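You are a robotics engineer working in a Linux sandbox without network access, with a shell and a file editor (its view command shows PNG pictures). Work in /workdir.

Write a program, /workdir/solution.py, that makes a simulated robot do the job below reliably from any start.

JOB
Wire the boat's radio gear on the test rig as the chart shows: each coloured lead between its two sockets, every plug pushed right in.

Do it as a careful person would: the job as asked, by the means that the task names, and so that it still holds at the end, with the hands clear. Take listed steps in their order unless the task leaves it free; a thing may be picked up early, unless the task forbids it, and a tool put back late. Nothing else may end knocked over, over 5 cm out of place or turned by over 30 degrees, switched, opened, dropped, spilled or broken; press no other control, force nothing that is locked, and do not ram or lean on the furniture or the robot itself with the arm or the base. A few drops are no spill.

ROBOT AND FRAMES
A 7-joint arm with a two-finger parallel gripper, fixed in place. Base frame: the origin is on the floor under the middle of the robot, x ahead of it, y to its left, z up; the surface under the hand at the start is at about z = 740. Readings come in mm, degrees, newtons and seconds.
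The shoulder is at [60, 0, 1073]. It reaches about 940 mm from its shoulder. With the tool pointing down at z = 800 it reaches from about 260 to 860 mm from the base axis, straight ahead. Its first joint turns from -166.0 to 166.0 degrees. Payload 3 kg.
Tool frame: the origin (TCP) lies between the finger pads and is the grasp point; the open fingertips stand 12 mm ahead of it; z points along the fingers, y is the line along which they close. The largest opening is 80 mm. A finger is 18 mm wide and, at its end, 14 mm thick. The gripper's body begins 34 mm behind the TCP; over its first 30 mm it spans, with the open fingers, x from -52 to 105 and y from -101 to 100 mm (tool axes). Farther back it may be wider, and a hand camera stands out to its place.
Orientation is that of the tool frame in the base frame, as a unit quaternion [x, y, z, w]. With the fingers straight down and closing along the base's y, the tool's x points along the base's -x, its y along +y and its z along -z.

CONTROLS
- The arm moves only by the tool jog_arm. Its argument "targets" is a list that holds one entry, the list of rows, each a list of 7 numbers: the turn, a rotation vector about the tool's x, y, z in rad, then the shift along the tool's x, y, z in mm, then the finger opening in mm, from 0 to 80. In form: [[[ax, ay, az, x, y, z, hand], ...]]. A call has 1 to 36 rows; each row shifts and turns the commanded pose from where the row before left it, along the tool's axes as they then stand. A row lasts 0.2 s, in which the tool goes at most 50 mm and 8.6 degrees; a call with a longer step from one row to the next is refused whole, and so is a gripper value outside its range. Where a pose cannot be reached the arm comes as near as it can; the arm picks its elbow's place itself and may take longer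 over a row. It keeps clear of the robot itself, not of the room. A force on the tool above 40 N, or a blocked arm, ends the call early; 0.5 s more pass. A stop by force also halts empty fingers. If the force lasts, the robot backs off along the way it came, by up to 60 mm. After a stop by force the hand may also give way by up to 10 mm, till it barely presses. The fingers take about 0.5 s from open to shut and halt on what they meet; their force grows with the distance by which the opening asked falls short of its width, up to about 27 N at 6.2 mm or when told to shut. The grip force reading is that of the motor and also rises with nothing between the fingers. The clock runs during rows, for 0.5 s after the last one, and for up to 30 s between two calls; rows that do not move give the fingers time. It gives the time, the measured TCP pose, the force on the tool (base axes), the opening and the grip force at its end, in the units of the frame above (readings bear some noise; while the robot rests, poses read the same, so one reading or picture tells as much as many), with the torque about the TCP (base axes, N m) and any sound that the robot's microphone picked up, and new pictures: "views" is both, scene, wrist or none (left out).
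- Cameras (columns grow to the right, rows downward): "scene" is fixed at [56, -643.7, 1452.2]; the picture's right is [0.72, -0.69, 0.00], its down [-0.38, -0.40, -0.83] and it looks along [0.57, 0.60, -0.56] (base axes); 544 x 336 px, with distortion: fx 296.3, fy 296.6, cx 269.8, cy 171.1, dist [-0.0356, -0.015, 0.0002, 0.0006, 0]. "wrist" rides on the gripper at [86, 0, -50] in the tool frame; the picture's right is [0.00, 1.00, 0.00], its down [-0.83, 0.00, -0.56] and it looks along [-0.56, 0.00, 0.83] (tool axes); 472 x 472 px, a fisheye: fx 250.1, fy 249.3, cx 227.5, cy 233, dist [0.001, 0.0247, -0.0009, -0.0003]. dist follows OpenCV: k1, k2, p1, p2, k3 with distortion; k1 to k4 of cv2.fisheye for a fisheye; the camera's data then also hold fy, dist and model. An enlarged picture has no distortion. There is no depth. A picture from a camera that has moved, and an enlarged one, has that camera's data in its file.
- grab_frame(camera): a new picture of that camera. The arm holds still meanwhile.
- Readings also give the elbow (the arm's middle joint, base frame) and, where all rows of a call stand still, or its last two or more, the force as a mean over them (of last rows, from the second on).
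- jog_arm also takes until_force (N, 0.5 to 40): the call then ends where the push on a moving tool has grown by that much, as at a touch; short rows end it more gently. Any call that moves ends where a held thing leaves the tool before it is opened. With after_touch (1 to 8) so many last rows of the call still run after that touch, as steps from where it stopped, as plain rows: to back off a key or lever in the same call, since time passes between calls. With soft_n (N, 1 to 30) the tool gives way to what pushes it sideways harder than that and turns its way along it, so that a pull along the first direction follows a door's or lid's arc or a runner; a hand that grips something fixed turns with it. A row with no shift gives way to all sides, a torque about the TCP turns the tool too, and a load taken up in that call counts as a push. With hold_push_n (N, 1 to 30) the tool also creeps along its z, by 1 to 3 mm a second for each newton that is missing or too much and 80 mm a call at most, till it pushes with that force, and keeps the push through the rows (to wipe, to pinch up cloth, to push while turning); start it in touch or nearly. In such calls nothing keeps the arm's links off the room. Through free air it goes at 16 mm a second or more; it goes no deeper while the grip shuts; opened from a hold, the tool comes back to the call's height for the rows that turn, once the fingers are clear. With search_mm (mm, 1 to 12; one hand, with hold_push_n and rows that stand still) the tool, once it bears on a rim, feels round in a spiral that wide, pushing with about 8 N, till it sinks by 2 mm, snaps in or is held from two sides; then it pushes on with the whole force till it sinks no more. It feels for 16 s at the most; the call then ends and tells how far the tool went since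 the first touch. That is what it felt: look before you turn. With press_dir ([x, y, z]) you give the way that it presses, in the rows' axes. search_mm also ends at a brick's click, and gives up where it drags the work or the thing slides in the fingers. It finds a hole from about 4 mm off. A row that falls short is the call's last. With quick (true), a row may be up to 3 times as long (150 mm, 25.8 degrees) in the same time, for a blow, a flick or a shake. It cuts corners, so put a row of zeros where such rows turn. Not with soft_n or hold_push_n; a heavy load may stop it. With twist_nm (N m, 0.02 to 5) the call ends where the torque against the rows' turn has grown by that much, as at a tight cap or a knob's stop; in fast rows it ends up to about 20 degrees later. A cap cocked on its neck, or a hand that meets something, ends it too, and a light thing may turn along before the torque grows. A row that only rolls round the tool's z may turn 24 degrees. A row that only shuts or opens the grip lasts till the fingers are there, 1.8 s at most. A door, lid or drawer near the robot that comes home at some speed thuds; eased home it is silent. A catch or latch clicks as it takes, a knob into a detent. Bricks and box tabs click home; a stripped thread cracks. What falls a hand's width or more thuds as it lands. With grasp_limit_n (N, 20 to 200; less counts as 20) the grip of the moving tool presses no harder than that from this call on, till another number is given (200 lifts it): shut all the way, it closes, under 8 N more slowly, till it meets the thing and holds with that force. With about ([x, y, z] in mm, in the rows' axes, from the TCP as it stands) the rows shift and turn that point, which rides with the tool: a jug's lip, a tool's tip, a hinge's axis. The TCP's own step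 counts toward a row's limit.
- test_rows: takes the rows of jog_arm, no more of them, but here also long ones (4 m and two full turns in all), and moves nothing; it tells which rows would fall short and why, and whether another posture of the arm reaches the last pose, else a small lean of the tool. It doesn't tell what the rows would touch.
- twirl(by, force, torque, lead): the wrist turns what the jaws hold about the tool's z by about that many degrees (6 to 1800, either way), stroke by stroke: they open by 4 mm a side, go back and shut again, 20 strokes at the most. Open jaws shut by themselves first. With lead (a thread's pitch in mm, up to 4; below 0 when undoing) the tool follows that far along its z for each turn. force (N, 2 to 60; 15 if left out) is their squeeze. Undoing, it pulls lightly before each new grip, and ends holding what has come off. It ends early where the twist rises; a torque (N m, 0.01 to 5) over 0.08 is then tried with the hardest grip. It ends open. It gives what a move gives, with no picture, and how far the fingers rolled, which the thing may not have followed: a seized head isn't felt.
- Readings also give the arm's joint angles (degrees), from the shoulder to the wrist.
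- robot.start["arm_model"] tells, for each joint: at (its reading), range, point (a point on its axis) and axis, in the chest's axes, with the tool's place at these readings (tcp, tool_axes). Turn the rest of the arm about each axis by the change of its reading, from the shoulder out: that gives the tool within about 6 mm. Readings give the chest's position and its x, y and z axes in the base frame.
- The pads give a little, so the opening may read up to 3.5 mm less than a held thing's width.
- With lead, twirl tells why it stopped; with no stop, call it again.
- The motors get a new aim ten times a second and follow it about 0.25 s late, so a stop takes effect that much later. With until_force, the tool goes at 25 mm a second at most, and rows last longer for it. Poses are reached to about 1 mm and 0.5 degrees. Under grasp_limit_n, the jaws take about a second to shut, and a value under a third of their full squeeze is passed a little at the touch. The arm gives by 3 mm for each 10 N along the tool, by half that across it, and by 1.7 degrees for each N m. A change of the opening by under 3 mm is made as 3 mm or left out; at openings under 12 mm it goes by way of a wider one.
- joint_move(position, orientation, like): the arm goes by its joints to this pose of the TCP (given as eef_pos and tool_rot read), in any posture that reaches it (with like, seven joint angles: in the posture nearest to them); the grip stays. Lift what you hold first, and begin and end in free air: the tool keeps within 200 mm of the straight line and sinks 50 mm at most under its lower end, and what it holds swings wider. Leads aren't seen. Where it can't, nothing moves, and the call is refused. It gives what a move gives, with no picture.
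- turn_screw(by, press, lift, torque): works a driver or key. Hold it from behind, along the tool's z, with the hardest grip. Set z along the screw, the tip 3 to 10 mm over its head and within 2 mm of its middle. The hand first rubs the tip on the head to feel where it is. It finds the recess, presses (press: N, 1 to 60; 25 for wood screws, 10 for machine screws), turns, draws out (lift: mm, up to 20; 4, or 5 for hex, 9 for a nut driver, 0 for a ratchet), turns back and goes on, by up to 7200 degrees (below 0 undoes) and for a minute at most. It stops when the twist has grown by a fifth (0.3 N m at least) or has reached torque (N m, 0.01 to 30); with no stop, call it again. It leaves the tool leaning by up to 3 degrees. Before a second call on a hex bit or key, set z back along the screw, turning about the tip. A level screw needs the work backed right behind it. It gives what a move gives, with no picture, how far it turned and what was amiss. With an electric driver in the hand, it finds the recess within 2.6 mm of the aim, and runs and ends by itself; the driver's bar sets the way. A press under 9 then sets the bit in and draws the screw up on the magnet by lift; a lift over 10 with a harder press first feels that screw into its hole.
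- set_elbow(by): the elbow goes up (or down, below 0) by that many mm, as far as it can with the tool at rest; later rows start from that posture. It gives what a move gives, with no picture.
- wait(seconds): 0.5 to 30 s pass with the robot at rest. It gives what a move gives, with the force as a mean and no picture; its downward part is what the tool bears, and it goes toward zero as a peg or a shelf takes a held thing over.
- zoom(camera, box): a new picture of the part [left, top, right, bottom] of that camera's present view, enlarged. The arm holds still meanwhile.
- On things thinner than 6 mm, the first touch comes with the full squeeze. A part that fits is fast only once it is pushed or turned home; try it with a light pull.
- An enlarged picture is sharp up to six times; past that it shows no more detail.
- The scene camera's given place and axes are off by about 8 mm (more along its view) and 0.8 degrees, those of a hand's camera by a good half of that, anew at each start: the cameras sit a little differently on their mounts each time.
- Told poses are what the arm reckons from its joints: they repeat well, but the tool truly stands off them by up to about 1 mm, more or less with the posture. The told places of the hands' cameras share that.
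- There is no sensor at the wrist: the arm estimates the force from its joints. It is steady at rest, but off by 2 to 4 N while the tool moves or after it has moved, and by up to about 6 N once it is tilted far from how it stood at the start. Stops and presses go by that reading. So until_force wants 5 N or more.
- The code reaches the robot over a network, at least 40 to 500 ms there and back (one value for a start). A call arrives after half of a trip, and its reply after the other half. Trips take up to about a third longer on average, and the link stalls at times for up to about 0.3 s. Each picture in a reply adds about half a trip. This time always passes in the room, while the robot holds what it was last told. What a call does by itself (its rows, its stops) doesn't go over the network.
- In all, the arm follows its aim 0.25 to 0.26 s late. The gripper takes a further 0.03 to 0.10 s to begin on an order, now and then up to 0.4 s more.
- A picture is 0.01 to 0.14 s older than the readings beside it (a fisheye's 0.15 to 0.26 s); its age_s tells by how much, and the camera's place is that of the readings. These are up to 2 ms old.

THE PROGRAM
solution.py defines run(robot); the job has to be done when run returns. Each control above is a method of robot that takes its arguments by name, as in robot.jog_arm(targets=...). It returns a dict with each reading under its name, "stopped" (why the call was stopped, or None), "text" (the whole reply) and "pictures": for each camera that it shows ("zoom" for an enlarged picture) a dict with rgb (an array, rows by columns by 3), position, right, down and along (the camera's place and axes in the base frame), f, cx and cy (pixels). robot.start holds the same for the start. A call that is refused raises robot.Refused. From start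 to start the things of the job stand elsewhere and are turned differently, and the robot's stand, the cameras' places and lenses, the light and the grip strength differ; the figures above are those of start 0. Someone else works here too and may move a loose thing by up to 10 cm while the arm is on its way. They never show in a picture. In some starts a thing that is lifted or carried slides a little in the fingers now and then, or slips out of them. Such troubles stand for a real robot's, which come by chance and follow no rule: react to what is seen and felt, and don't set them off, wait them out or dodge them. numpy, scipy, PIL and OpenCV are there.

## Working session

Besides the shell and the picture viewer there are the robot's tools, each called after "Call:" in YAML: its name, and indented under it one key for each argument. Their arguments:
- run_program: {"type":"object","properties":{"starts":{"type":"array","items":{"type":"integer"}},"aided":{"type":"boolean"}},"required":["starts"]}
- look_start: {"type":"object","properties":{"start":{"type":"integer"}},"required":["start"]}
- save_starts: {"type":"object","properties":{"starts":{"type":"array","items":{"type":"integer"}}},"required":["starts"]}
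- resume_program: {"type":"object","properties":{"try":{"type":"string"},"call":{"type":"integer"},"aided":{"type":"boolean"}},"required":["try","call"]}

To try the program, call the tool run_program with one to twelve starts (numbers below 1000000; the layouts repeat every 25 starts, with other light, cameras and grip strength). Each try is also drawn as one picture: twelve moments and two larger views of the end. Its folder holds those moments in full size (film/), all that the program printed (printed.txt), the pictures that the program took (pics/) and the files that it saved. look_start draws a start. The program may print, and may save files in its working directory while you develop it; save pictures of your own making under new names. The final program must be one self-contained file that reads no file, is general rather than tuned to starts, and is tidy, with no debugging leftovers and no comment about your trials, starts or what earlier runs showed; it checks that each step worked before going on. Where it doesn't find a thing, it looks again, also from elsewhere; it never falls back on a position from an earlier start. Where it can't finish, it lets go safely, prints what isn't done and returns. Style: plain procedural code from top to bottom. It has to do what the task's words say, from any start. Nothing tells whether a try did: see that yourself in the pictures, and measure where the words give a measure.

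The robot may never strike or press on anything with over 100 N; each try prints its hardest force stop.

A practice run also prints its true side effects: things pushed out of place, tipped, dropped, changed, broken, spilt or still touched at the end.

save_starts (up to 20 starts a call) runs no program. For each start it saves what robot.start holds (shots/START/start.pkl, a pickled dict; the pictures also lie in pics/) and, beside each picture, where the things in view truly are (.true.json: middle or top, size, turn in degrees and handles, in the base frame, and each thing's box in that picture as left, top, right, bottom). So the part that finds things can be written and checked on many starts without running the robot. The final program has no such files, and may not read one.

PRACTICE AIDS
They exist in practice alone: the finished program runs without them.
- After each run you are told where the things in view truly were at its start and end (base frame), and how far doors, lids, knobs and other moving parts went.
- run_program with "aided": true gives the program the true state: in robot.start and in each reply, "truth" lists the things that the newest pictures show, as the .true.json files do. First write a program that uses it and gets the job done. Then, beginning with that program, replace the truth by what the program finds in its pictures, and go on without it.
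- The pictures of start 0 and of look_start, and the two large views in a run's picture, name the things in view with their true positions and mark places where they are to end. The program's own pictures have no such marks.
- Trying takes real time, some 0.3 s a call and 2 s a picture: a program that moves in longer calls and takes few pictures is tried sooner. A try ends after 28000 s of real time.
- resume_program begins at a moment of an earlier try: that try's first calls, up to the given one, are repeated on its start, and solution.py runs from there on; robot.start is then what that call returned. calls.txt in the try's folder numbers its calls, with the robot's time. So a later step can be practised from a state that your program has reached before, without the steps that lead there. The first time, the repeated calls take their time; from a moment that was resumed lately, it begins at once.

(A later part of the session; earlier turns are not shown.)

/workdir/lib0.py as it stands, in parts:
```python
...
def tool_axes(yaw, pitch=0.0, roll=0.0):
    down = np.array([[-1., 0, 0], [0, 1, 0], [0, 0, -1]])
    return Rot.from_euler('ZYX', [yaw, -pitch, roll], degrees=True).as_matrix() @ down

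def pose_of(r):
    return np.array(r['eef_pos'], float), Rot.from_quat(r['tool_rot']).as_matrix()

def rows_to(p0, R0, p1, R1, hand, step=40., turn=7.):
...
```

View /workdir/v/a.png

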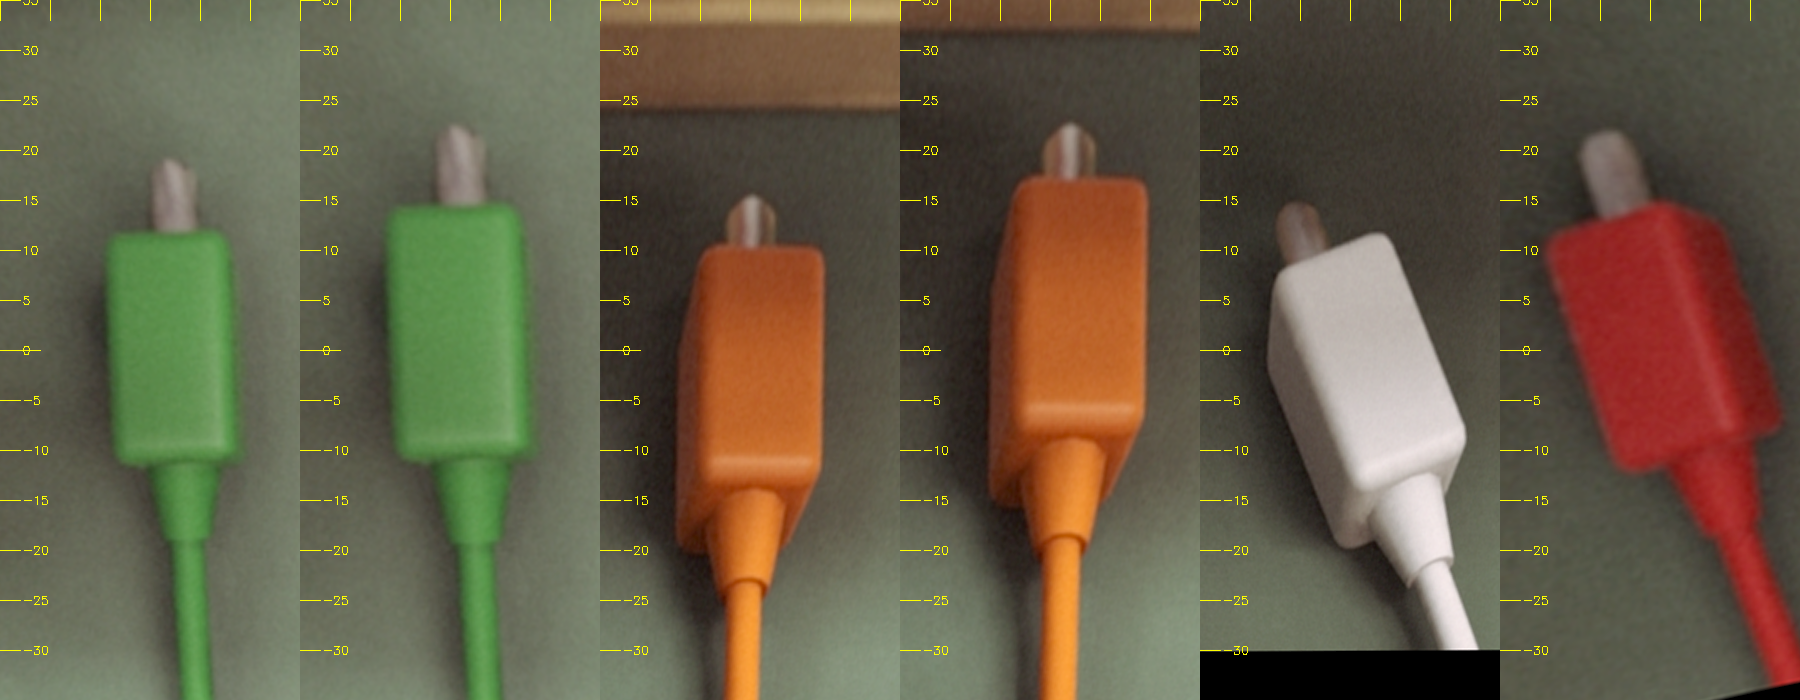

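```bash
cd /workdir; cat > e2.py <<'EOF'
LOG=[]
def run(robot):
    r=robot.start
    def go(p,yaw=0,pitch=15,hand=80,views='none',tag='',still=2,step=40,**k):
        nonlocal r
        p0,R0=pose_of(r)
        rows=rows_to(p0,R0,np.array(p,float),tool_axes(yaw,pitch),hand,step)+[[0,0,0,0,0,0,hand]]*still
        r=robot.jog_arm(targets=[rows],views=views,**k)
        show(tag,p)
    def show(tag,p=None):
        e=Rot.from_matrix(pose_of(r)[1]@np.diag([-1,1,-1])).as_euler('ZYX',degrees=True).round(1)
        print(tag,None if p is None else np.round(p,1),'->',r['eef_pos'],e,r['time'],r['stopped'],r.get('mean force',r['contact_force']),r['finger_gap'],r['finger_force'],[l for l in r['text'].split('\n') if 'sound' in l or 'heard' in l or ':' not in l])
        r['tag']=tag; LOG.append(r)
    def zoom(box,tag):
        z=robot.zoom(camera='wrist',box=box); z['tag']=tag; LOG.append(z)
    def rel(d,hand,tag,**k):
        nonlocal r
        p0,R0=pose_of(r)
        r=robot.jog_arm(targets=[[[0,0,0,*map(float,R0.T@d),hand]]+[[0,0,0,0,0,0,hand]]*2],**k); show(tag)
    for n,(x,y,yaw,sy) in enumerate([(700,180,-1,142.1),(701,232,-1,-23.9)][::1]):
        if n==0: x,y,sy=700,180,-23.9
        else:
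            go([620,100,900],0,0,views='wrist',tag='look'); break
        go([x-4,y,800],yaw,hand=32,views='wrist',tag='hover')
        go([x-4,y,755],yaw,hand=32,views='wrist',tag='down',step=15)
        go([x-4,y,755],yaw,hand=0,views='wrist',tag='shut',still=4)
        go([x-4,y,790],yaw,hand=0,views='wrist',tag='lift')
        zoom([170,290,290,410],'lift')
        go([700,sy,790],0,hand=0,views='wrist',tag='over',step=20)
        go([709,sy,770.5],0,hand=0,views='wrist',tag='pre',step=10)
        zoom([170,290,290,410],'pre')
        go([717,sy,770.5],0,hand=0,views='wrist',tag='pre2',step=10)
        for i in range(18):
            rel(np.array([1.,0,0]),0,'in')
            if r['mean force'][0]<-33: break
        zoom([170,290,290,410],'in')
        rel(np.array([0,0,0]),28,'open',views='wrist')
        zoom([170,290,290,410],'open')
        rel(np.array([-8,0,30]),28,'up',views='wrist')
        zoom([150,250,310,410],'up')
    pickle.dump(LOG,open('log.pkl','wb'))
EOF
cat lib0.py e2.py > solution.py
cat > mont.py <<'EOF'
import sys,pickle,cv2,numpy as np
def montage(ims,cols,out,scale=1.0):
    ims=list(ims); ims+=[ims[0]*0]*(-len(ims)%cols)
    m=np.vstack([np.hstack(ims[i:i+cols]) for i in range(0,len(ims),cols)])
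    if scale!=1: m=cv2.resize(m,None,fx=scale,fy=scale,interpolation=cv2.INTER_AREA)
    cv2.imwrite(out,m)
if __name__=='__main__':
    L=pickle.load(open(sys.argv[1]+'/log.pkl','rb')); ims=[]
    for i,r in enumerate(L):
        for n,c in r.get('pictures',{}).items():
            if n=='scene': continue
            im=np.ascontiguousarray(cv2.resize(c['rgb'],(472,472))[::-1,::-1,::-1]); cv2.putText(im,f"{i} {r.get('tag','')}",(5,20),0,.6,(0,255,255),2); ims.append(im)
    a,b=int(sys.argv[2]),int(sys.argv[3])
    print(len(ims)); montage(ims[a:b],int(sys.argv[4]),'v/a.png',float(sys.argv[5]))
EOF
```

```text
(no output)
```

Call:
run_program:
  starts: [0]

```text
start 0: the program ran to its end; ended at 42 s after 33 calls; force stops 0; side effects: none; picture: runs/005_start0/film.png
truly, at the start (base frame, mm): red lead middle [519.0, 374.0, 743.0]; red plug middle [590.0, 424.0, 747.0], turned -72.0 degrees; red plug middle [606.0, 374.0, 746.0], turned -72.0 degrees; yellow lead middle [591.0, 435.0, 743.0]; yellow plug middle [676.0, 459.0, 746.0], turned -92.0 degrees; yellow plug middle [674.0, 407.0, 746.0], turned -92.0 degrees; white lead middle [591.0, 78.0, 743.0]; white plug middle [659.0, 133.0, 746.0], turned -68.0 degrees; white plug middle [679.0, 85.0, 746.0], turned -68.0 degrees; orange lead middle [617.0, 207.0, 743.0]; orange plug middle [701.0, 232.0, 746.0], turned -91.0 degrees; orange plug middle [700.0, 180.0, 746.0], turned -91.0 degrees; blue lead middle [553.0, -159.0, 743.0]; blue plug middle [629.0, -117.0, 746.0], turned -78.0 degrees; blue plug middle [640.0, -168.0, 746.0], turned -78.0 degrees; green lead middle [546.0, -2.0, 743.0]
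truly, at the end (base frame, mm): red lead middle [519.0, 374.0, 743.0]; red plug middle [590.0, 424.0, 747.0], turned -72.0 degrees; red plug middle [606.0, 374.0, 746.0], turned -72.0 degrees; yellow lead middle [591.0, 435.0, 743.0]; yellow plug middle [676.0, 459.0, 746.0], turned -92.0 degrees; yellow plug middle [674.0, 407.0, 746.0], turned -92.0 degrees; white lead middle [591.0, 78.0, 743.0]; white plug middle [659.0, 133.0, 746.0], turned -67.0 degrees; white plug middle [679.0, 85.0, 746.0], turned -68.0 degrees; orange lead middle [645.0, 61.0, 754.0]; orange plug middle [682.0, 186.0, 747.0], turned -36.0 degrees; orange plug middle [732.0, -22.0, 763.0], turned -90.0 degrees; blue lead middle [553.0, -159.0, 743.0]; blue plug middle [629.0, -117.0, 746.0], turned -78.0 degrees; blue plug middle [640.0, -168.0, 746.0], turned -78.0 degrees; green lead middle [546.0, -2.0, 743.0]
27.1 []
lift [696 180 790] -> [695.7, 179.8, 789.7] [ -1.3 -14.8   0.1] 8.0 None [-0.41, -2.06, 0.15] 12.4 27.0 []
over [700.  -23.9 790. ] -> [701.0, -23.3, 789.4] [ -0.2 -14.9   0. ] 11.4 None [0.98, -1.19, 1.21] 12.4 27.0 []
pre [709.  -23.9 770.5] -> [708.7, -23.8, 770.4] [  0.3 -15.5   0.1] 13.1 None [1.52, -1.59, 0.44] 12.4 27.2 []
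pre2 [717.  -23.9 770.5] -> [716.6, -24.4, 770.4] [ -0.3 -14.8   0.1] 14.5 None [-0.04, -0.7, 0.6] 12.4 26.4 []
in None -> [718.1, -24.5, 770.6] [ -0.3 -14.8   0.1] 15.8 None [-0.71, -0.15, 0.71] 12.4 27.2 []
in None -> [719.3, -24.0, 770.9] [ -0.3 -14.8   0.1] 17.0 None [-0.93, -1.61, 1.38] 12.4 27.0 []
in None -> [719.3, -24.0, 770.9] [ -0.3 -14.8   0.1] 18.2 None [-1.81, -1.4, 1.62] 12.4 27.3 []
in None -> [719.3, -24.0, 770.9] [ -0.3 -14.7   0.1] 19.5 None [-5.36, -1.57, 2.41] 12.4 27.5 []
in None -> [719.4, -24.0, 771.0] [ -0.2 -14.5   0.1] 20.7 None [-9.81, -1.39, 3.57] 12.4 27.1 []
in None -> [719.4, -24.0, 771.0] [ -0.3 -14.5   0.3] 21.9 None [-12.13, -0.32, 4.25] 12.4 27.2 []
in None -> [719.4, -24.0, 771.0] [ -0.3 -14.4   0.3] 23.1 None [-16.62, -0.09, 5.34] 12.4 26.7 []
in None -> [722.8, -22.0, 771.7] [ -0.  -14.7   0.2] 24.4 None [-12.75, 1.7, 4.07] 12.4 27.0 []
in None -> [723.6, -22.1, 771.6] [ -0.  -14.6   0.2] 25.6 None [-11.67, 2.1, 4.91] 12.4 26.7 []
in None -> [723.9, -22.1, 771.6] [ -0.  -14.6   0.2] 26.8 None [-13.22, 2.04, 4.87] 12.4 26.7 []
in None -> [724.7, -22.1, 771.7] [  0.1 -14.5   0.3] 28.0 None [-14.86, 2.66, 5.58] 12.4 26.6 []
in None -> [727.6, -22.1, 771.7] [ -0.  -14.7   0.2] 29.4 None [-8.39, 3.96, 4.38] 12.4 27.2 ['heard: snap']
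in None -> [727.8, -22.1, 771.7] [ -0.  -14.7   0.2] 30.7 None [-8.82, 4.07, 4.66] 12.4 26.6 []
in None -> [728.4, -22.0, 771.8] [ -0.1 -14.6   0.2] 31.9 None [-11.8, 2.96, 4.9] 12.4 27.6 []
in None -> [728.4, -22.0, 771.8] [ -0.1 -14.6   0.2] 33.1 None [-13.9, 3.0, 5.5] 12.4 27.1 []
in None -> [728.4, -22.0, 771.8] [ -0.2 -14.5   0.4] 34.3 None [-18.42, 3.1, 6.81] 12.4 27.5 []
in None -> [728.4, -22.1, 771.8] [ -0.  -14.4   0.4] 35.5 None [-20.72, 4.15, 7.49] 12.4 27.2 []
in None -> [728.5, -22.0, 771.8] [ -0.  -14.2   0.4] 36.7 None [-25.0, 4.21, 8.56] 12.4 26.8 []
open None -> [728.9, -21.6, 771.3] [ -0.  -14.4   0.4] 38.7 None [-0.91, -2.06, 0.99] 28.5 0.0 []
up None -> [727.5, -24.3, 800.7] [  0.1 -14.8  -0.1] 40.1 None [-0.62, -1.82, 0.49] 28.5 0.1 []
look [620 100 900] -> [620.7, 100.5, 900.1] [-0.3  0.2  0.1] 42.3 None [-0.74, -2.21, -0.06] 80.0 0.1 []
```

```bash
cd /workdir; head -4 runs/005_start0/printed.txt; python3 mont.py runs/005_start0 0 15 5 0.8
```

```text
hover [696 180 800] -> [695.5, 179.6, 800.1] [ -0.8 -14.8   0.2] 3.2 None [1.44, -1.82, -0.83] 32.2 0.1 []
down [696 180 755] -> [696.5, 180.3, 755.4] [ -1.2 -15.1  -0.2] 5.1 None [-0.46, -2.49, 0.49] 32.2 0.1 []
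shut [696 180 755] -> [695.9, 179.7, 755.3] [ -0.7 -15.2  -0.1] 6.7 None [-0.87, -1.73, 0.6] 12.4 27.1 []
lift [696 180 790] -> [695.7, 179.8, 789.7] [ -1.3 -14.8   0.1] 8.0 None [-0.41, -2.06, 0.15] 12.4 27.0 []
15
```

View /workdir/v/a.png

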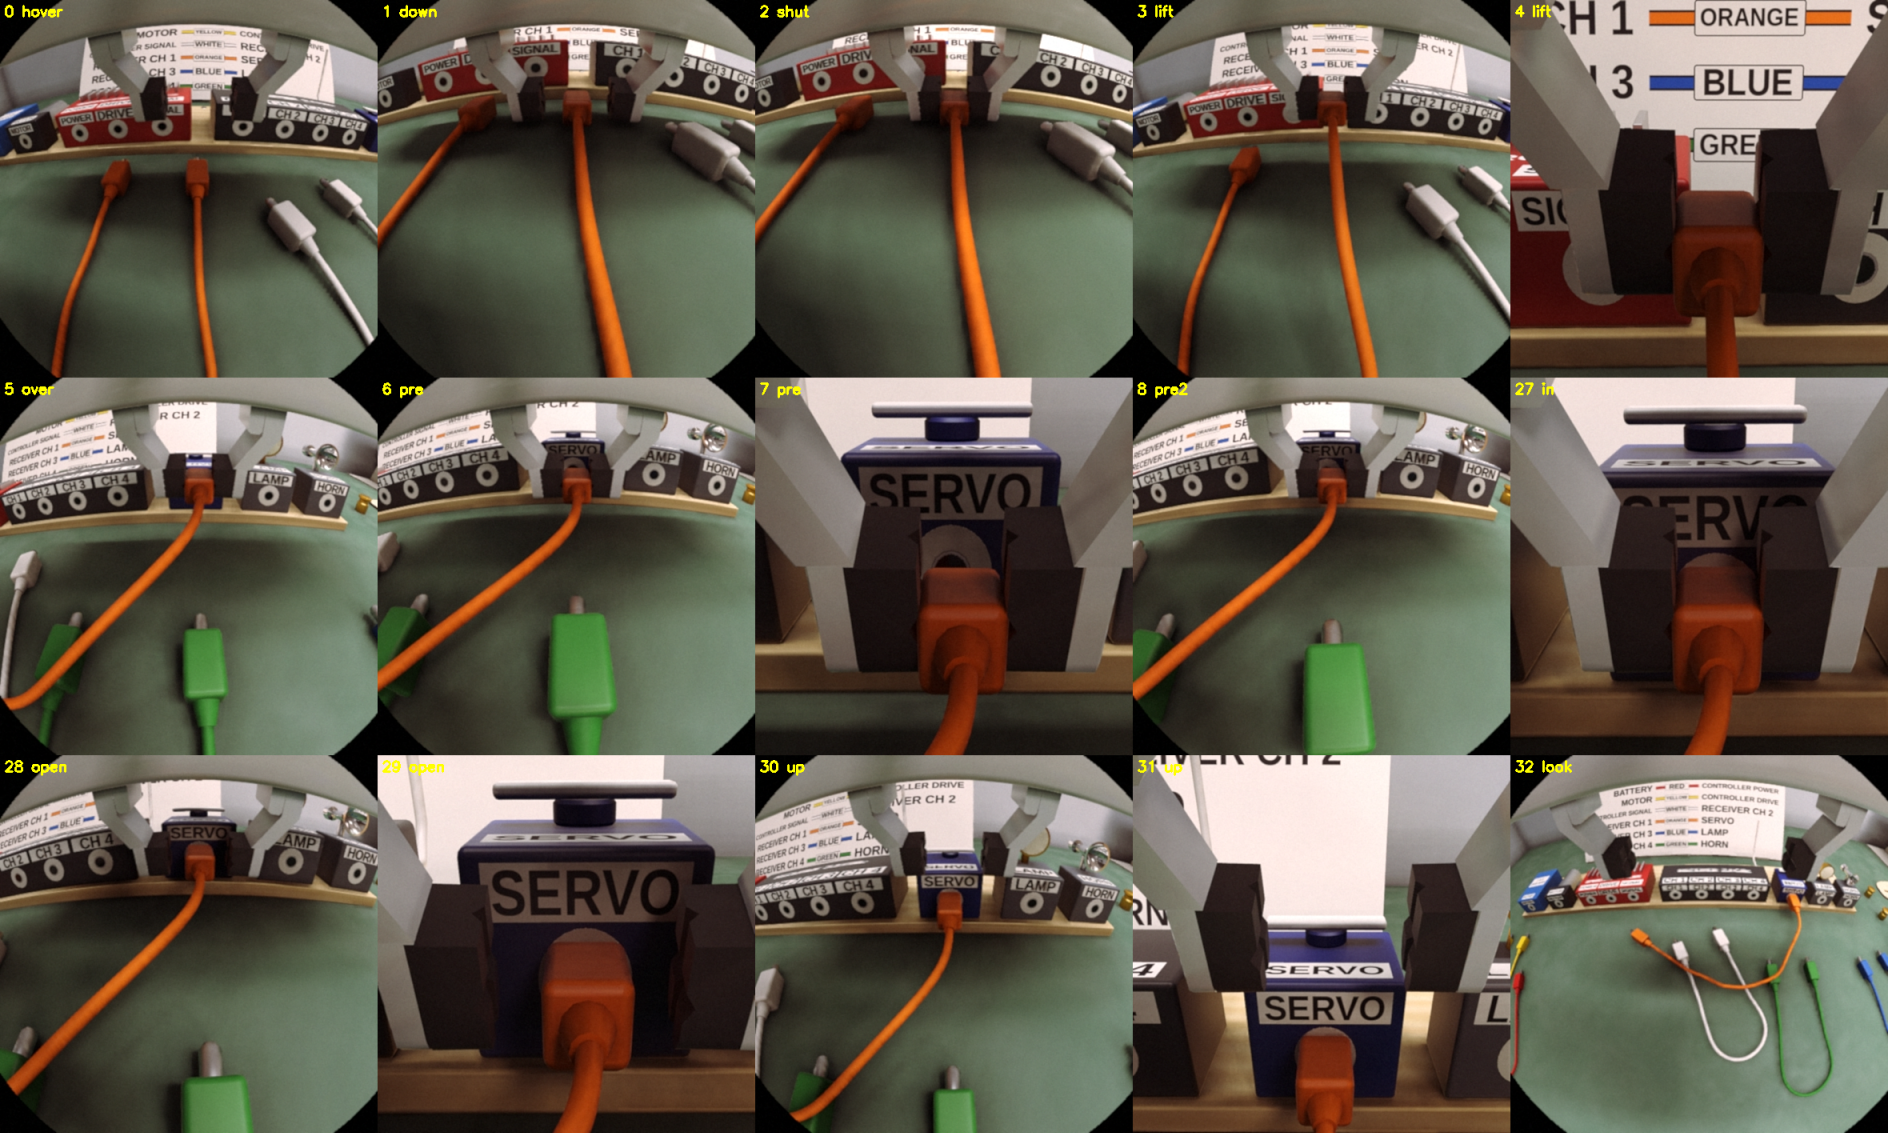

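```bash
cd /workdir; mkdir -p src; cat > src/a_base.py <<'EOF'
"""Wire the radio gear on the test rig as its chart shows.

Lengths are in mm, angles in degrees. Once the rig is found, everything is reckoned in the rig's frame:
x runs into the socket faces, y to the left from the battery's socket, z up from the floor.
"""
from types import SimpleNamespace

import cv2
import numpy as np
from scipy.optimize import least_squares
from scipy.spatial.transform import Rotation

SOCKET_NAMES = ["battery", "motor", "controller power", "controller drive", "controller signal",
                "receiver ch 1", "receiver ch 2", "receiver ch 3", "receiver ch 4", "servo", "lamp", "horn"]
SOCKET_Y = -np.array([0, 72, 140, 176, 212, 274, 310, 346, 382, 440, 494, 548.0])
CHART = {"red": (0, 2), "yellow": (1, 3), "white": (4, 6), "orange": (5, 9), "blue": (7, 10), "green": (8, 11)}
BENCH_Z = 740.0
SOCKET_RISE = 23.0
UP = np.array([0.0, 0.0, 1.0])


# ---------------------------------------------------------------- geometry

def turned(yaw, pitch=0.0, roll=0.0):
    """Axes whose x heads along yaw, is raised by pitch, and is rolled about."""
    return Rotation.from_euler("ZYX", [yaw, -pitch, roll], degrees=True).as_matrix()


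def tool_axes(yaw, pitch=0.0, roll=0.0):
    """Fingers down and swung forward by pitch, with the hand's camera behind them looking along yaw."""
    return turned(yaw, pitch, roll) @ np.diag([-1.0, 1.0, -1.0])


def wrap(angle):
    return (angle + 180.0) % 360.0 - 180.0


def project(cam, points):
    """Pixels at which a picture shows these points."""
    v = (points - cam.place) @ cam.axes
    r = np.hypot(v[..., 0], v[..., 1]) + 1e-9
    if cam.fisheye is None:
        scale = 1.0 / np.maximum(v[..., 2], 1e-3)
    else:
        t = np.arctan2(r, v[..., 2])
        scale = t * np.polyval(cam.fisheye, t * t) / r
    return v[..., :2] * scale[..., None] * cam.focal + cam.centre


def sight_lines(cam, pixels):
    """Unit directions through these pixels of a fisheye picture."""
    v = (pixels - cam.centre) / cam.focal
    r = np.linalg.norm(v, axis=-1, keepdims=True) + 1e-9
    t = r
    for _ in range(10):
        t = r / np.polyval(cam.fisheye, t * t)
    return np.concatenate([v / r * np.sin(t), np.cos(t)], -1) @ cam.axes.T


def sample(cam, image, points):
    """The values of a picture (or a map of its size) at a 2-D array of points."""
    uv = project(cam, points).astype(np.float32)
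    return cv2.remap(image, uv[..., 0], uv[..., 1], cv2.INTER_LINEAR)


def remounted(cam, error):
    """A camera shifted (mm) and turned (degrees) along its own axes."""
    axes = cam.axes @ Rotation.from_rotvec(error[3:], degrees=True).as_matrix()
    return SimpleNamespace(**{**vars(cam), "place": cam.place + cam.axes @ error[:3], "axes": axes})


# ---------------------------------------------------------------- the arm

def tool_pose(job):
    """The measured TCP and tool axes."""
    axes = Rotation.from_quat(job.reading["tool_rot"]).as_matrix()
    return job.frame.T @ (np.array(job.reading["eef_pos"]) - job.origin), job.frame.T @ axes


def camera(job, reply):
    """The hand camera's picture in a reply, placed with the mounting error found so far."""
    pic = reply["pictures"].get("zoom") or reply["pictures"]["wrist"]
    fisheye = np.r_[pic["dist"][::-1], 1.0] if pic.get("model") == "fisheye" else None
    cam = SimpleNamespace(rgb=pic["rgb"], fisheye=fisheye, gap=job.reading["finger_gap"], tool=tool_pose(job),
                          focal=np.array([pic["f"], pic.get("fy", pic["f"])]), centre=np.array([pic["cx"], pic["cy"]]),
                          place=job.frame.T @ (pic["position"] - job.origin),
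                          axes=job.frame.T @ np.array([pic["right"], pic["down"], pic["along"]]).T)
    return remounted(cam, job.mount)


def rows_between(start, end, opening, step):
    (p0, r0), (p1, r1) = start, end
    turn = Rotation.from_matrix(r0.T @ r1).as_rotvec()
    n = int(max(1, np.ceil(np.linalg.norm(p1 - p0) / step), np.ceil(np.degrees(np.linalg.norm(turn)) / 7.0)))
    shifts = [(r0 @ Rotation.from_rotvec(turn * i / n).as_matrix()).T @ (p1 - p0) / n for i in range(n)]
    return [[*map(float, turn / n), *map(float, shift), float(opening)] for shift in shifts]


def move(job, *poses, opening=None, step=35.0, rest=0, look=False, pressing=False, **options):
    """Go through the poses in straight lines. True if the tool arrived."""
    job.opening = job.opening if opening is None else opening
    rows = []
    for pose in poses:
        rows += rows_between(job.aim, pose, job.opening, step)
        job.aim = pose
    rows += [[0.0] * 6 + [float(job.opening)]] * max(rest, 2 * look)
    job.heard = ""
    while rows:
        part, rows = rows[:36], rows[36:]
        job.reading = job.robot.jog_arm(targets=[part], views="wrist" if look and not rows else "none", **options)
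        job.heard += str(job.reading.get("heard", ""))
        if job.reading["stopped"]:
            job.aim = tool_pose(job)
            return False
    if pressing:
        return True
    (p, r), (aim_p, aim_r) = tool_pose(job), job.aim
    lag = Rotation.from_matrix(aim_r.T @ r).as_rotvec()
    arrived = np.linalg.norm(p - aim_p) < 3.0 and np.degrees(np.linalg.norm(lag)) < 2.0
    trust = 0.3 if arrived else 1.0
    job.aim = aim_p + trust * (p - aim_p), aim_r @ Rotation.from_rotvec(trust * lag).as_matrix()
    return arrived


def view_from(job, *poses, opening=None):
    """Move, and give the hand camera's picture from where the tool came to rest."""
    move(job, *poses, opening=opening, look=True)
    if "wrist" in job.reading.get("pictures", {}) and not job.reading["stopped"]:
        return camera(job, job.reading)
    return camera(job, job.robot.grab_frame(camera="wrist"))


def shift_frame(job, origin, yaw):
    """Go on in the frame that has this origin and heading in the present one."""
    axes = turned(yaw)
    job.aim = axes.T @ (job.aim[0] - origin), axes.T @ job.aim[1]
    job.origin, job.frame = job.origin + job.frame @ origin, job.frame @ axes


def shoulder(job):
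    return job.frame.T @ (job.shoulder - job.origin)


def stretch(job, pose):
    """How far the wrist is from the shoulder with the tool in this pose."""
    to_flange = pose[0] - 207.0 * pose[1][:, 2] - shoulder(job)
    along = to_flange @ pose[1][:, 2]
    return np.hypot(along, np.sqrt(max(to_flange @ to_flange - along ** 2, 0.0)) - 88.0)


# ---------------------------------------------------------------- finding the rig

def spot_rig(cam):
    """Find the row of ringed sockets in a wide picture: (score, battery socket's place, heading)."""
    grey = cam.rgb.min(2).astype(np.float32)
    big = cv2.resize(grey, None, fx=2, fy=2, interpolation=cv2.INTER_CUBIC)
    pits = (big <= cv2.erode(big, np.ones((5, 5)))) & (cv2.dilate(big, np.ones((13, 13))) > big + 20)
    lines = sight_lines(cam, np.argwhere(pits)[:, ::-1] / 2 - 0.25)
    lines = lines[lines[:, 2] < -0.2][:30000]
    best = 0.0, None, None
    if not len(lines):
        return best
    holes = cam.place + lines * ((BENCH_Z + SOCKET_RISE - cam.place[2]) / lines[:, 2:])
    on, off = np.radians(np.arange(0, 360, 30)), np.radians([-10, 20, 55, 90, 125, 160, 190])
    probes = np.r_[np.zeros(4), 5.8 * np.exp(1j * on), 11.0 * np.exp(1j * off)]
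    pattern = np.r_[np.zeros(4), np.ones(len(on)), np.zeros(len(off))]
    pattern = (pattern - pattern.mean()) / np.linalg.norm(pattern - pattern.mean())
    spans = SOCKET_Y[:, None] - SOCKET_Y
    heading = np.degrees(np.arctan2(cam.axes[1, 2], cam.axes[0, 2]))
    for yaw in heading + np.arange(-90, 91, 15):
        right = -turned(yaw)[:, 1]
        seen = sample(cam, grey, holes[:, None] + np.outer(probes.real, right) - np.outer(probes.imag, UP))
        seen -= seen.mean(1, keepdims=True)
        match = seen @ pattern / (np.linalg.norm(seen, axis=1) + 20)
        good = [k for k in np.argsort(-match)[:40] if match[k] > 0.35]
        spots = holes[good] * [1, 1, 0]
        for a in spots:
            for b in spots:
                span = np.linalg.norm(b - a)
                if span < 100 or (b - a) @ right < 0.98 * span:
                    continue
                for i, j in np.argwhere(abs(spans - span) < 0.035 * span):
                    row = a + np.outer(spans[i], (b - a) / spans[i, j])
                    off_row = np.linalg.norm(row[:, None] - spots, axis=2)
                    score = (match[good] * np.exp(-(off_row / 4) ** 2)).max(1).sum()
                    if score > best[0]:
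                        middle = (row[0] + row[-1]) / 2
                        best = score, middle + (b - a) / span * SOCKET_Y[-1] / 2, np.degrees(np.arctan2(b[0] - a[0], a[1] - b[1]))
    return best


def find_rig(job):
    """Look round from where the hand is till the sockets are seen, then check from in front of them."""
    home = job.reading
    for turn in (None, 0, -40, 40, -80, 80):
        if turn is None:
            cam = camera(job, job.reading)
        else:
            place = job.frame.T @ (np.array([*home["eef_pos"][:2], BENCH_Z + 250]) - job.origin)
            out = place - shoulder(job)
            cam = view_from(job, (place, tool_axes(np.degrees(np.arctan2(out[1], out[0])) + turn, 15)))
        score, origin, yaw = spot_rig(cam)
        if score < 4.5 or not 450 < (origin - shoulder(job)) @ turned(yaw)[:, 0] < 900:
            continue
        shift_frame(job, origin, yaw)
        for back in (170, 210):
            score, origin, yaw = spot_rig(view_from(job, (np.array([-back, SOCKET_Y[5], BENCH_Z + 210]), tool_axes(0, 15))))
            if score > 7.0:
                shift_frame(job, origin, yaw)
                return True
    return False


def find_ring(cam, guess, reach):
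    """The pixel at the middle of the socket ring near a point of the rig's face, or None."""
    grain = 0.3
    half = int(10.5 / grain)
    down, across = np.mgrid[-half:half + 1, -half:half + 1] * grain
    radius = np.hypot(down, across)
    ring = (np.clip((radius - 2.9) / 0.8, 0, 1) * np.clip((8.8 - radius) / 0.8, 0, 1)).astype(np.float32)
    used = ((radius < 10.5) & (down > -8.7)).astype(np.float32)
    slack = int(reach / grain)
    down, across = np.mgrid[-half - slack:half + slack + 1, -half - slack:half + slack + 1] * grain
    face = sample(cam, cam.rgb.min(2).astype(np.float32), guess - np.stack([0 * down, across, down], -1))
    match = np.nan_to_num(cv2.matchTemplate(face, ring, cv2.TM_CCOEFF_NORMED, mask=used), posinf=0, neginf=0)
    j, i = np.unravel_index(match.argmax(), match.shape)
    if not 0.86 < match[j, i] <= 1.0 or min(i, j) == 0 or max(i, j) == 2 * slack:
        return None
    fine = [(a - c) / (2 * (a - 2 * b + c) - 1e-9) for a, b, c in (match[j, i - 1:i + 2], match[j - 1:j + 2, i])]
    return project(cam, guess - grain * np.array([0, i + fine[0] - slack, j + fine[1] - slack]))


def measure_rig(job):
    """See the sockets from several sides, and solve for the rig's place and the camera's mounting error."""
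    job.mount = np.zeros(6)
    views = [view_from(job, (np.array([x, y, BENCH_Z + z]), tool_axes(yaw, pitch, roll)), opening=80)
             for x, y, z, yaw, pitch, roll in [(-120, -270, 110, -45, 0, 0), (-110, -100, 100, -10, 10, 12),
                                               (-70, -90, 70, 0, 15, 0), (-70, -270, 70, 0, 15, 0),
                                               (-90, -300, 110, 0, -15, 0), (-120, -300, 110, 45, 0, 0),
                                               (-110, -430, 110, 10, 10, -12), (-70, -440, 80, 0, 15, 0)]]

    def sockets(fit):
        return fit[:3] + np.outer(SOCKET_Y, turned(fit[3])[:, 1])

    def misfit(fit, seen):
        cams, places = [remounted(cam, fit[4:]) for cam in views], sockets(fit)
        off = [(project(cams[v], places[k]) - pixel) * np.linalg.norm(places[k] - cams[v].place) / cams[v].focal / 0.3
               for v, k, pixel in seen]
        return np.r_[np.ravel(off), fit[4:7] / 4.0, fit[7:] / 0.5, (fit[2] - BENCH_Z - SOCKET_RISE) / 1.0]

    fit = np.r_[0, 0, BENCH_Z + SOCKET_RISE, np.zeros(7)]
    for reach in (14, 4):
        seen = [(v, k, find_ring(remounted(cam, fit[4:]), place, reach)) for v, cam in enumerate(views)
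                for k, place in enumerate(sockets(fit)) if np.linalg.norm(place - cam.place) < 290]
        seen = [s for s in seen if s[2] is not None]
        if len(seen) < 16:
            return False
        result = least_squares(misfit, fit, args=(seen,), loss="soft_l1")
        fit = result.x
    job.mount, job.socket_z, job.bench = fit[4:], fit[2], fit[2] - SOCKET_RISE
    shift_frame(job, fit[:3] * [1, 1, 0], fit[3])
    note("rig", job.origin.round(1), np.degrees(np.arctan2(job.frame[1, 0], job.frame[0, 0])).round(2), fit[2].round(1), "mount", fit[4:].round(2), len(seen), (0.3 * np.std(result.fun)).round(2))
    return np.median(abs(result.fun)) < 2.0


def new_job(robot):
    start = robot.start
    job = SimpleNamespace(robot=robot, reading=start, origin=np.zeros(3), frame=np.eye(3), mount=np.zeros(6),
                          opening=80.0, heard="", bench=BENCH_Z, socket_z=BENCH_Z + SOCKET_RISE,
                          shoulder=np.array(start["chest position"]) + start["arm_model"]["point"][0])
    job.aim = tool_pose(job)
    return job
EOF
cat > src/dev.py <<'EOF'

import pickle as _pickle, traceback as _tb
_NOTES=[]; _PICS=[]
def note(*a):
    s=' '.join(str(x) for x in a); _NOTES.append(f'[{_STATE["n"]}|{len(_PICS)}] '+s)
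_STATE={'n':0,'job':None}
class _Proxy:
    def __init__(s,r): s._r=r; s.start=r.start; s.Refused=r.Refused; s.calls=[]
    def __getattr__(s,k):
        f=getattr(s._r,k)
        def g(**kw):
            out=f(**kw); _STATE['n']+=1
            s.calls.append((k,kw,{a:b for a,b in out.items() if a!='pictures'}))
            if out.get('stopped'): note('STOPPED',out['stopped'])
            return out
        return g
_camera=camera
def camera(job,reply):
    c=_camera(job,reply); c.n=_STATE['n']; c.idx=len(_PICS); c.frame=(job.origin.copy(),job.frame.copy()); c.bench=job.bench
    _PICS.append(dict(vars(c))); return c
_run=run
def run(robot):
    p=_Proxy(robot)
    try: _run(p)
    except Exception: note(_tb.format_exc()); print('CRASH'); raise
    finally:
        _pickle.dump({'pics':_PICS,'calls':p.calls},open('log.pkl','wb'))
        open('notes.txt','w').write('\n'.join(_NOTES)+'\n')
EOF
cat > e3.py <<'EOF'

def run(robot):
    job=new_job(robot)
    if not find_rig(job): print('no rig'); return
    robot.zoom(camera='wrist',box=[140,270,320,450])
    print(measure_rig(job))
    for y in (-560,-290,-20):
        view_from(job,(np.array([-130,y,910.]),tool_axes(0,0)))
    view_from(job,(np.array([-140,-600,930.]),tool_axes(-50,0)))
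EOF
cat src/a_base.py e3.py src/dev.py > solution.py
```

```text
(no output)
```

Call:
run_program:
  starts: [1,2,7,8,9,14,19,23]

```text
start 1: the program ran to its end; ended at 37 s after 14 calls; force stops 0; side effects: none; picture: runs/006_start1/film.png
truly, at the start (base frame, mm): red lead middle [515.0, 214.0, 743.0]; red plug middle [599.0, 240.0, 746.0], turned -90.0 degrees; red plug middle [599.0, 188.0, 746.0], turned -90.0 degrees; yellow lead middle [548.0, 302.0, 743.0]; yellow plug middle [629.0, 334.0, 746.0], turned -86.0 degrees; yellow plug middle [633.0, 282.0, 746.0], turned -86.0 degrees; white lead middle [534.0, 1.0, 743.0]; white plug middle [620.0, 17.0, 746.0], turned -96.0 degrees; white plug middle [614.0, -34.0, 746.0], turned -96.0 degrees; orange lead middle [597.0, 115.0, 743.0]; orange plug middle [676.0, 153.0, 746.0], turned -82.0 degrees; orange plug middle [683.0, 101.0, 746.0], turned -82.0 degrees; blue lead middle [603.0, -310.0, 744.0]; blue plug middle [690.0, -304.0, 747.0], turned -102.0 degrees; blue plug middle [678.0, -354.0, 746.0], turned -103.0 degrees; green lead middle [635.0, -249.0, 743.0]
truly, at the end (base frame, mm): red lead middle [515.0, 214.0, 743.0]; yellow lead middle [548.0, 302.0, 743.0]; white lead middle [534.0, 1.0, 743.0]; white plug middle [620.0, 17.0, 746.0], turned -96.0 degrees; white plug middle [614.0, -34.0, 746.0], turned -96.0 degrees; orange lead middle [597.0, 115.0, 743.0]; blue lead middle [603.0, -310.0, 744.0]; blue plug middle [690.0, -304.0, 747.0], turned -102.0 degrees; blue plug middle [678.0, -354.0, 746.0], turned -103.0 degrees; green lead middle [635.0, -249.0, 743.0]; green plug middle [691.0, -182.0, 746.0], turned -57.0 degrees; green plug middle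 [720.0, -225.0, 746.0], turned -56.0 degrees; mooring post middle [737.0, -430.0, 751.0], turned 180.0 degrees; mooring post middle [797.0, -430.0, 751.0], turned 180.0 degrees; plywood keel middle [657.0, -611.0, 788.0], turned -90.0 degrees; deck stringer middle [578.0, -607.0, 763.0], turned -90.0 degrees
True

start 2: the program ran to its end; ended at 35 s after 14 calls; force stops 0; side effects: none; picture: runs/006_start2/film.png
truly, at the start (base frame, mm): red lead middle [348.0, 480.0, 743.0]; red plug middle [394.0, 554.0, 746.0], turned -49.0 degrees; red plug middle [429.0, 515.0, 746.0], turned -49.0 degrees; yellow lead middle [388.0, 637.0, 743.0]; yellow plug middle [403.0, 723.0, 746.0], turned -28.0 degrees; yellow plug middle [449.0, 699.0, 746.0], turned -28.0 degrees; white lead middle [500.0, 360.0, 744.0]; white plug middle [531.0, 442.0, 747.0], turned -37.0 degrees; white plug middle [572.0, 410.0, 746.0], turned -38.0 degrees; orange lead middle [511.0, 435.0, 743.0]; orange plug middle [541.0, 517.0, 746.0], turned -38.0 degrees; orange plug middle [582.0, 485.0, 746.0], turned -38.0 degrees; blue lead middle [733.0, 105.0, 743.0]; blue plug middle [781.0, 178.0, 746.0], turned -50.0 degrees; blue plug middle [814.0, 138.0, 746.0], turned -50.0 degrees; green lead middle [625.0, 303.0, 743.0]
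truly, at the end (base frame, mm): red lead middle [348.0, 480.0, 743.0]; red plug middle [394.0, 554.0, 746.0], turned -49.0 degrees; red plug middle [429.0, 515.0, 746.0], turned -49.0 degrees; yellow lead middle [388.0, 637.0, 743.0]; yellow plug middle [403.0, 723.0, 746.0], turned -28.0 degrees; yellow plug middle [449.0, 699.0, 746.0], turned -28.0 degrees; white lead middle [500.0, 360.0, 744.0]; white plug middle [531.0, 442.0, 747.0], turned -37.0 degrees; white plug middle [572.0, 410.0, 746.0], turned -38.0 degrees; orange lead middle [511.0, 435.0, 743.0]; orange plug middle [541.0, 517.0, 746.0], turned -38.0 degrees; orange plug middle [582.0, 485.0, 746.0], turned -38.0 degrees; blue lead middle [733.0, 105.0, 743.0]; blue plug middle [781.0, 178.0, 746.0], turned -50.0 degrees; blue plug middle [814.0, 138.0, 746.0], turned -50.0 degrees; green lead middle [625.0, 303.0, 743.0]
True

start 7: the program ran to its end; ended at 33 s after 14 calls; force stops 0; side effects: none; picture: runs/006_start7/film.png
truly, at the start (base frame, mm): red lead middle [576.0, 276.0, 743.0]; red plug middle [643.0, 331.0, 746.0], turned -67.0 degrees; red plug middle [663.0, 283.0, 746.0], turned -67.0 degrees; yellow lead middle [598.0, 434.0, 743.0]; yellow plug middle [683.0, 456.0, 746.0], turned -93.0 degrees; yellow plug middle [680.0, 404.0, 746.0], turned -93.0 degrees; white lead middle [615.0, 102.0, 743.0]; white plug middle [703.0, 103.0, 746.0], turned -107.0 degrees; white plug middle [687.0, 53.0, 746.0], turned -108.0 degrees; orange lead middle [607.0, 181.0, 743.0]; orange plug middle [684.0, 221.0, 746.0], turned -78.0 degrees; orange plug middle [694.0, 170.0, 746.0], turned -80.0 degrees; blue lead middle [535.0, -268.0, 743.0]; blue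 plug middle [591.0, -202.0, 746.0], turned -58.0 degrees; blue plug middle [619.0, -246.0, 746.0], turned -58.0 degrees; green lead middle [558.0, -136.0, 743.0]
truly, at the end (base frame, mm): red lead middle [576.0, 276.0, 743.0]; red plug middle [643.0, 331.0, 746.0], turned -67.0 degrees; red plug middle [663.0, 283.0, 746.0], turned -67.0 degrees; yellow lead middle [598.0, 434.0, 743.0]; yellow plug middle [683.0, 456.0, 746.0], turned -93.0 degrees; yellow plug middle [680.0, 404.0, 746.0], turned -93.0 degrees; white lead middle [615.0, 102.0, 743.0]; white plug middle [703.0, 103.0, 746.0], turned -107.0 degrees; white plug middle [687.0, 53.0, 746.0], turned -108.0 degrees; orange lead middle [607.0, 181.0, 743.0]; orange plug middle [684.0, 221.0, 746.0], turned -78.0 degrees; orange plug middle [694.0, 170.0, 746.0], turned -80.0 degrees; blue lead middle [535.0, -268.0, 743.0]; blue plug middle [591.0, -202.0, 746.0], turned -58.0 degrees; blue plug middle [619.0, -246.0, 746.0], turned -58.0 degrees; green lead middle [558.0, -136.0, 743.0]
True

start 8: the program ran to its end; ended at 50 s after 17 calls; force stops 0; side effects: none; picture: runs/006_start8/film.png
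truly, at the start (base frame, mm): red lead middle [574.0, 310.0, 743.0]; red plug middle [660.0, 324.0, 746.0], turned -98.0 degrees; red plug middle [653.0, 272.0, 746.0], turned -98.0 degrees; yellow lead middle [653.0, 367.0, 743.0]; yellow plug middle [709.0, 430.0, 746.0], turned -52.0 degrees; yellow plug middle [741.0, 389.0, 746.0], turned -52.0 degrees; white lead middle [621.0, 66.0, 743.0]; white plug middle [701.0, 100.0, 746.0], turned -84.0 degrees; white plug middle [707.0, 48.0, 746.0], turned -84.0 degrees; orange lead middle [632.0, 199.0, 743.0]; orange plug middle [716.0, 222.0, 746.0], turned -93.0 degrees; orange plug middle [714.0, 170.0, 746.0], turned -93.0 degrees; blue lead middle [530.0, -261.0, 743.0]; blue plug middle [607.0, -220.0, 746.0], turned -79.0 degrees; blue plug middle [617.0, -271.0, 746.0], turned -79.0 degrees; green lead middle [581.0, -77.0, 743.0]
truly, at the end (base frame, mm): white lead middle [621.0, 66.0, 743.0]; white plug middle [707.0, 48.0, 746.0], turned -84.0 degrees; blue lead middle [530.0, -261.0, 743.0]; blue plug middle [607.0, -220.0, 746.0], turned -79.0 degrees; blue plug middle [617.0, -271.0, 746.0], turned -79.0 degrees; green lead middle [581.0, -77.0, 743.0]; green plug middle [665.0, -103.0, 746.0], turned -124.0 degrees; green plug middle [636.0, -146.0, 746.0], turned -124.0 degrees; mooring post middle [737.0, -330.0, 751.0], turned 180.0 degrees; mooring post middle [797.0, -330.0, 751.0], turned 180.0 degrees; plywood keel middle [657.0, -511.0, 788.0], turned -90.0 degrees; deck stringer middle [578.0, -507.0, 763.0], turned -90.0 degrees; deck stringer middle [618.0, -513.0, 763.0], turned -90.0 degrees; keel rest middle [622.0, -510.0, 751.0], turned -90.0 degrees; rounded afterdeck middle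 [822.0, -438.0, 748.0], turned -90.0 degrees
True

start 9: the program ran to its end; ended at 45 s after 16 calls; force stops 0; side effects: none; picture: runs/006_start9/film.png
truly, at the start (base frame, mm): red lead middle [242.0, 706.0, 743.0]; red plug middle [305.0, 767.0, 746.0], turned -63.0 degrees; red plug middle [329.0, 720.0, 746.0], turned -63.0 degrees; yellow lead middle [194.0, 712.0, 744.0]; yellow plug middle [202.0, 799.0, 746.0], turned -23.0 degrees; yellow plug middle [250.0, 779.0, 747.0], turned -23.0 degrees; white lead middle [440.0, 523.0, 743.0]; white plug middle [489.0, 596.0, 746.0], turned -51.0 degrees; white plug middle [521.0, 555.0, 746.0], turned -51.0 degrees; orange lead middle [262.0, 557.0, 743.0]; orange plug middle [311.0, 630.0, 746.0], turned -51.0 degrees; orange plug middle [343.0, 589.0, 746.0], turned -51.0 degrees; blue lead middle [682.0, 288.0, 743.0]; blue plug middle [698.0, 373.0, 746.0], turned -28.0 degrees; blue plug middle [744.0, 349.0, 746.0], turned -28.0 degrees; green lead middle [532.0, 360.0, 743.0]
truly, at the end (base frame, mm): red lead middle [242.0, 706.0, 743.0]; red plug middle [305.0, 767.0, 746.0], turned -63.0 degrees; red plug middle [329.0, 720.0, 746.0], turned -63.0 degrees; yellow lead middle [194.0, 712.0, 744.0]; yellow plug middle [202.0, 799.0, 746.0], turned -23.0 degrees; yellow plug middle [250.0, 779.0, 747.0], turned -23.0 degrees; white lead middle [440.0, 523.0, 743.0]; white plug middle [489.0, 596.0, 746.0], turned -51.0 degrees; white plug middle [521.0, 555.0, 746.0], turned -51.0 degrees; orange lead middle [262.0, 557.0, 743.0]; orange plug middle [311.0, 630.0, 746.0], turned -51.0 degrees; orange plug middle [343.0, 589.0, 746.0], turned -51.0 degrees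; blue lead middle [682.0, 288.0, 743.0]; blue plug middle [698.0, 373.0, 746.0], turned -28.0 degrees; blue plug middle [744.0, 349.0, 746.0], turned -28.0 degrees; green lead middle [532.0, 360.0, 743.0]
True

start 14: the program ran to its end; ended at 34 s after 15 calls; force stops 0; side effects: none; picture: runs/006_start14/film.png
truly, at the start (base frame, mm): red lead middle [537.0, 307.0, 743.0]; red plug middle [622.0, 328.0, 746.0], turned -94.0 degrees; red plug middle [619.0, 276.0, 746.0], turned -94.0 degrees; yellow lead middle [646.0, 435.0, 743.0]; yellow plug middle [733.0, 426.0, 746.0], turned -114.0 degrees; yellow plug middle [713.0, 378.0, 746.0], turned -113.0 degrees; white lead middle [628.0, 100.0, 743.0]; white plug middle [707.0, 138.0, 746.0], turned -81.0 degrees; white plug middle [715.0, 86.0, 746.0], turned -81.0 degrees; orange lead middle [589.0, 294.0, 744.0]; orange plug middle [677.0, 275.0, 746.0], turned -126.0 degrees; orange plug middle [647.0, 233.0, 746.0], turned -126.0 degrees; blue lead middle [522.0, -41.0, 743.0]; blue plug middle [609.0, -35.0, 746.0], turned -103.0 degrees; blue plug middle [597.0, -86.0, 746.0], turned -103.0 degrees; green lead middle [595.0, -40.0, 744.0]
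truly, at the end (base frame, mm): white lead middle [628.0, 100.0, 743.0]; white plug middle [715.0, 86.0, 746.0], turned -81.0 degrees; blue lead middle [522.0, -41.0, 743.0]; blue plug middle [609.0, -35.0, 746.0], turned -103.0 degrees; blue plug middle [597.0, -86.0, 746.0], turned -103.0 degrees; green lead middle [595.0, -40.0, 744.0]; green plug middle [658.0, 14.0, 746.0], turned -59.0 degrees; green plug middle [685.0, -31.0, 746.0], turned -59.0 degrees; mooring post middle [737.0, -280.0, 751.0], turned -180.0 degrees; mooring post middle [797.0, -280.0, 751.0], turned -180.0 degrees; plywood keel middle [657.0, -460.0, 788.0], turned -90.0 degrees; deck stringer middle [578.0, -457.0, 763.0], turned -90.0 degrees; deck stringer middle [618.0, -463.0, 763.0], turned -90.0 degrees; keel rest middle [622.0, -460.0, 751.0], turned -90.0 degrees; rounded afterdeck middle [822.0, -388.0, 748.0], turned -90.0 degrees
True

start 19: the program ran to its end; ended at 34 s after 14 calls; force stops 0; side effects: none; picture: runs/006_start19/film.png
truly, at the start (base frame, mm): red lead middle [685.0, -153.0, 743.0]; red plug middle [750.0, -213.0, 746.0], turned -150.0 degrees; red plug middle [705.0, -239.0, 746.0], turned -150.0 degrees; yellow lead middle [813.0, -197.0, 743.0]; yellow plug middle [900.0, -191.0, 746.0], turned -103.0 degrees; yellow plug middle [888.0, -241.0, 746.0], turned -103.0 degrees; white lead middle [539.0, -373.0, 743.0]; white plug middle [616.0, -415.0, 746.0], turned -135.0 degrees; white plug middle [579.0, -451.0, 746.0], turned -135.0 degrees; orange lead middle [578.0, -272.0, 743.0]; orange plug middle [652.0, -320.0, 746.0], turned -141.0 degrees; orange plug middle [611.0, -353.0, 746.0], turned -141.0 degrees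; blue lead middle [345.0, -607.0, 743.0]; blue plug middle [422.0, -648.0, 746.0], turned -135.0 degrees; blue plug middle [385.0, -685.0, 746.0], turned -135.0 degrees; green lead middle [436.0, -369.0, 743.0]
truly, at the end (base frame, mm): red lead middle [685.0, -153.0, 743.0]; red plug middle [750.0, -213.0, 746.0], turned -150.0 degrees; red plug middle [705.0, -239.0, 746.0], turned -150.0 degrees; yellow lead middle [813.0, -197.0, 743.0]; yellow plug middle [900.0, -191.0, 746.0], turned -103.0 degrees; yellow plug middle [888.0, -241.0, 746.0], turned -103.0 degrees; white lead middle [539.0, -373.0, 743.0]; white plug middle [616.0, -415.0, 746.0], turned -135.0 degrees; white plug middle [579.0, -451.0, 746.0], turned -135.0 degrees; orange lead middle [578.0, -272.0, 743.0]; orange plug middle [652.0, -320.0, 746.0], turned -141.0 degrees; blue lead middle [345.0, -607.0, 743.0]; blue plug middle [422.0, -648.0, 746.0], turned -135.0 degrees; blue plug middle [385.0, -685.0, 746.0], turned -135.0 degrees; green lead middle [436.0, -369.0, 743.0]; green plug middle [491.0, -437.0, 746.0], turned -158.0 degrees
True

start 23: the program ran to its end; ended at 34 s after 14 calls; force stops 0; side effects: none; picture: runs/006_start23/film.png
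truly, at the start (base frame, mm): red lead middle [287.0, 514.0, 744.0]; red plug middle [292.0, 602.0, 746.0], turned -20.0 degrees; red plug middle [341.0, 584.0, 747.0], turned -20.0 degrees; yellow lead middle [192.0, 673.0, 743.0]; yellow plug middle [237.0, 748.0, 746.0], turned -48.0 degrees; yellow plug middle [272.0, 710.0, 746.0], turned -48.0 degrees; white lead middle [430.0, 417.0, 743.0]; white plug middle [470.0, 464.0, 746.0], turned -26.0 degrees; white plug middle [517.0, 441.0, 746.0], turned -26.0 degrees; orange lead middle [337.0, 579.0, 744.0]; orange plug middle [376.0, 662.0, 746.0], turned -51.0 degrees; orange plug middle [409.0, 621.0, 746.0], turned -51.0 degrees; blue lead middle [538.0, 263.0, 743.0]; blue plug middle [599.0, 325.0, 746.0], turned -62.0 degrees; blue plug middle [624.0, 279.0, 746.0], turned -62.0 degrees; green lead middle [411.0, 313.0, 743.0]
truly, at the end (base frame, mm): red lead middle [287.0, 514.0, 744.0]; red plug middle [292.0, 602.0, 746.0], turned -20.0 degrees; red plug middle [341.0, 584.0, 747.0], turned -20.0 degrees; yellow lead middle [192.0, 673.0, 743.0]; yellow plug middle [237.0, 748.0, 746.0], turned -48.0 degrees; yellow plug middle [272.0, 710.0, 746.0], turned -48.0 degrees; white lead middle [430.0, 417.0, 743.0]; white plug middle [470.0, 464.0, 746.0], turned -26.0 degrees; white plug middle [517.0, 441.0, 746.0], turned -26.0 degrees; orange lead middle [337.0, 579.0, 744.0]; orange plug middle [376.0, 662.0, 746.0], turned -51.0 degrees; orange plug middle [409.0, 621.0, 746.0], turned -51.0 degrees; blue lead middle [538.0, 263.0, 743.0]; blue plug middle [599.0, 325.0, 746.0], turned -62.0 degrees; blue plug middle [624.0, 279.0, 746.0], turned -62.0 degrees; green lead middle [411.0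, 313.0, 743.0]
True
```

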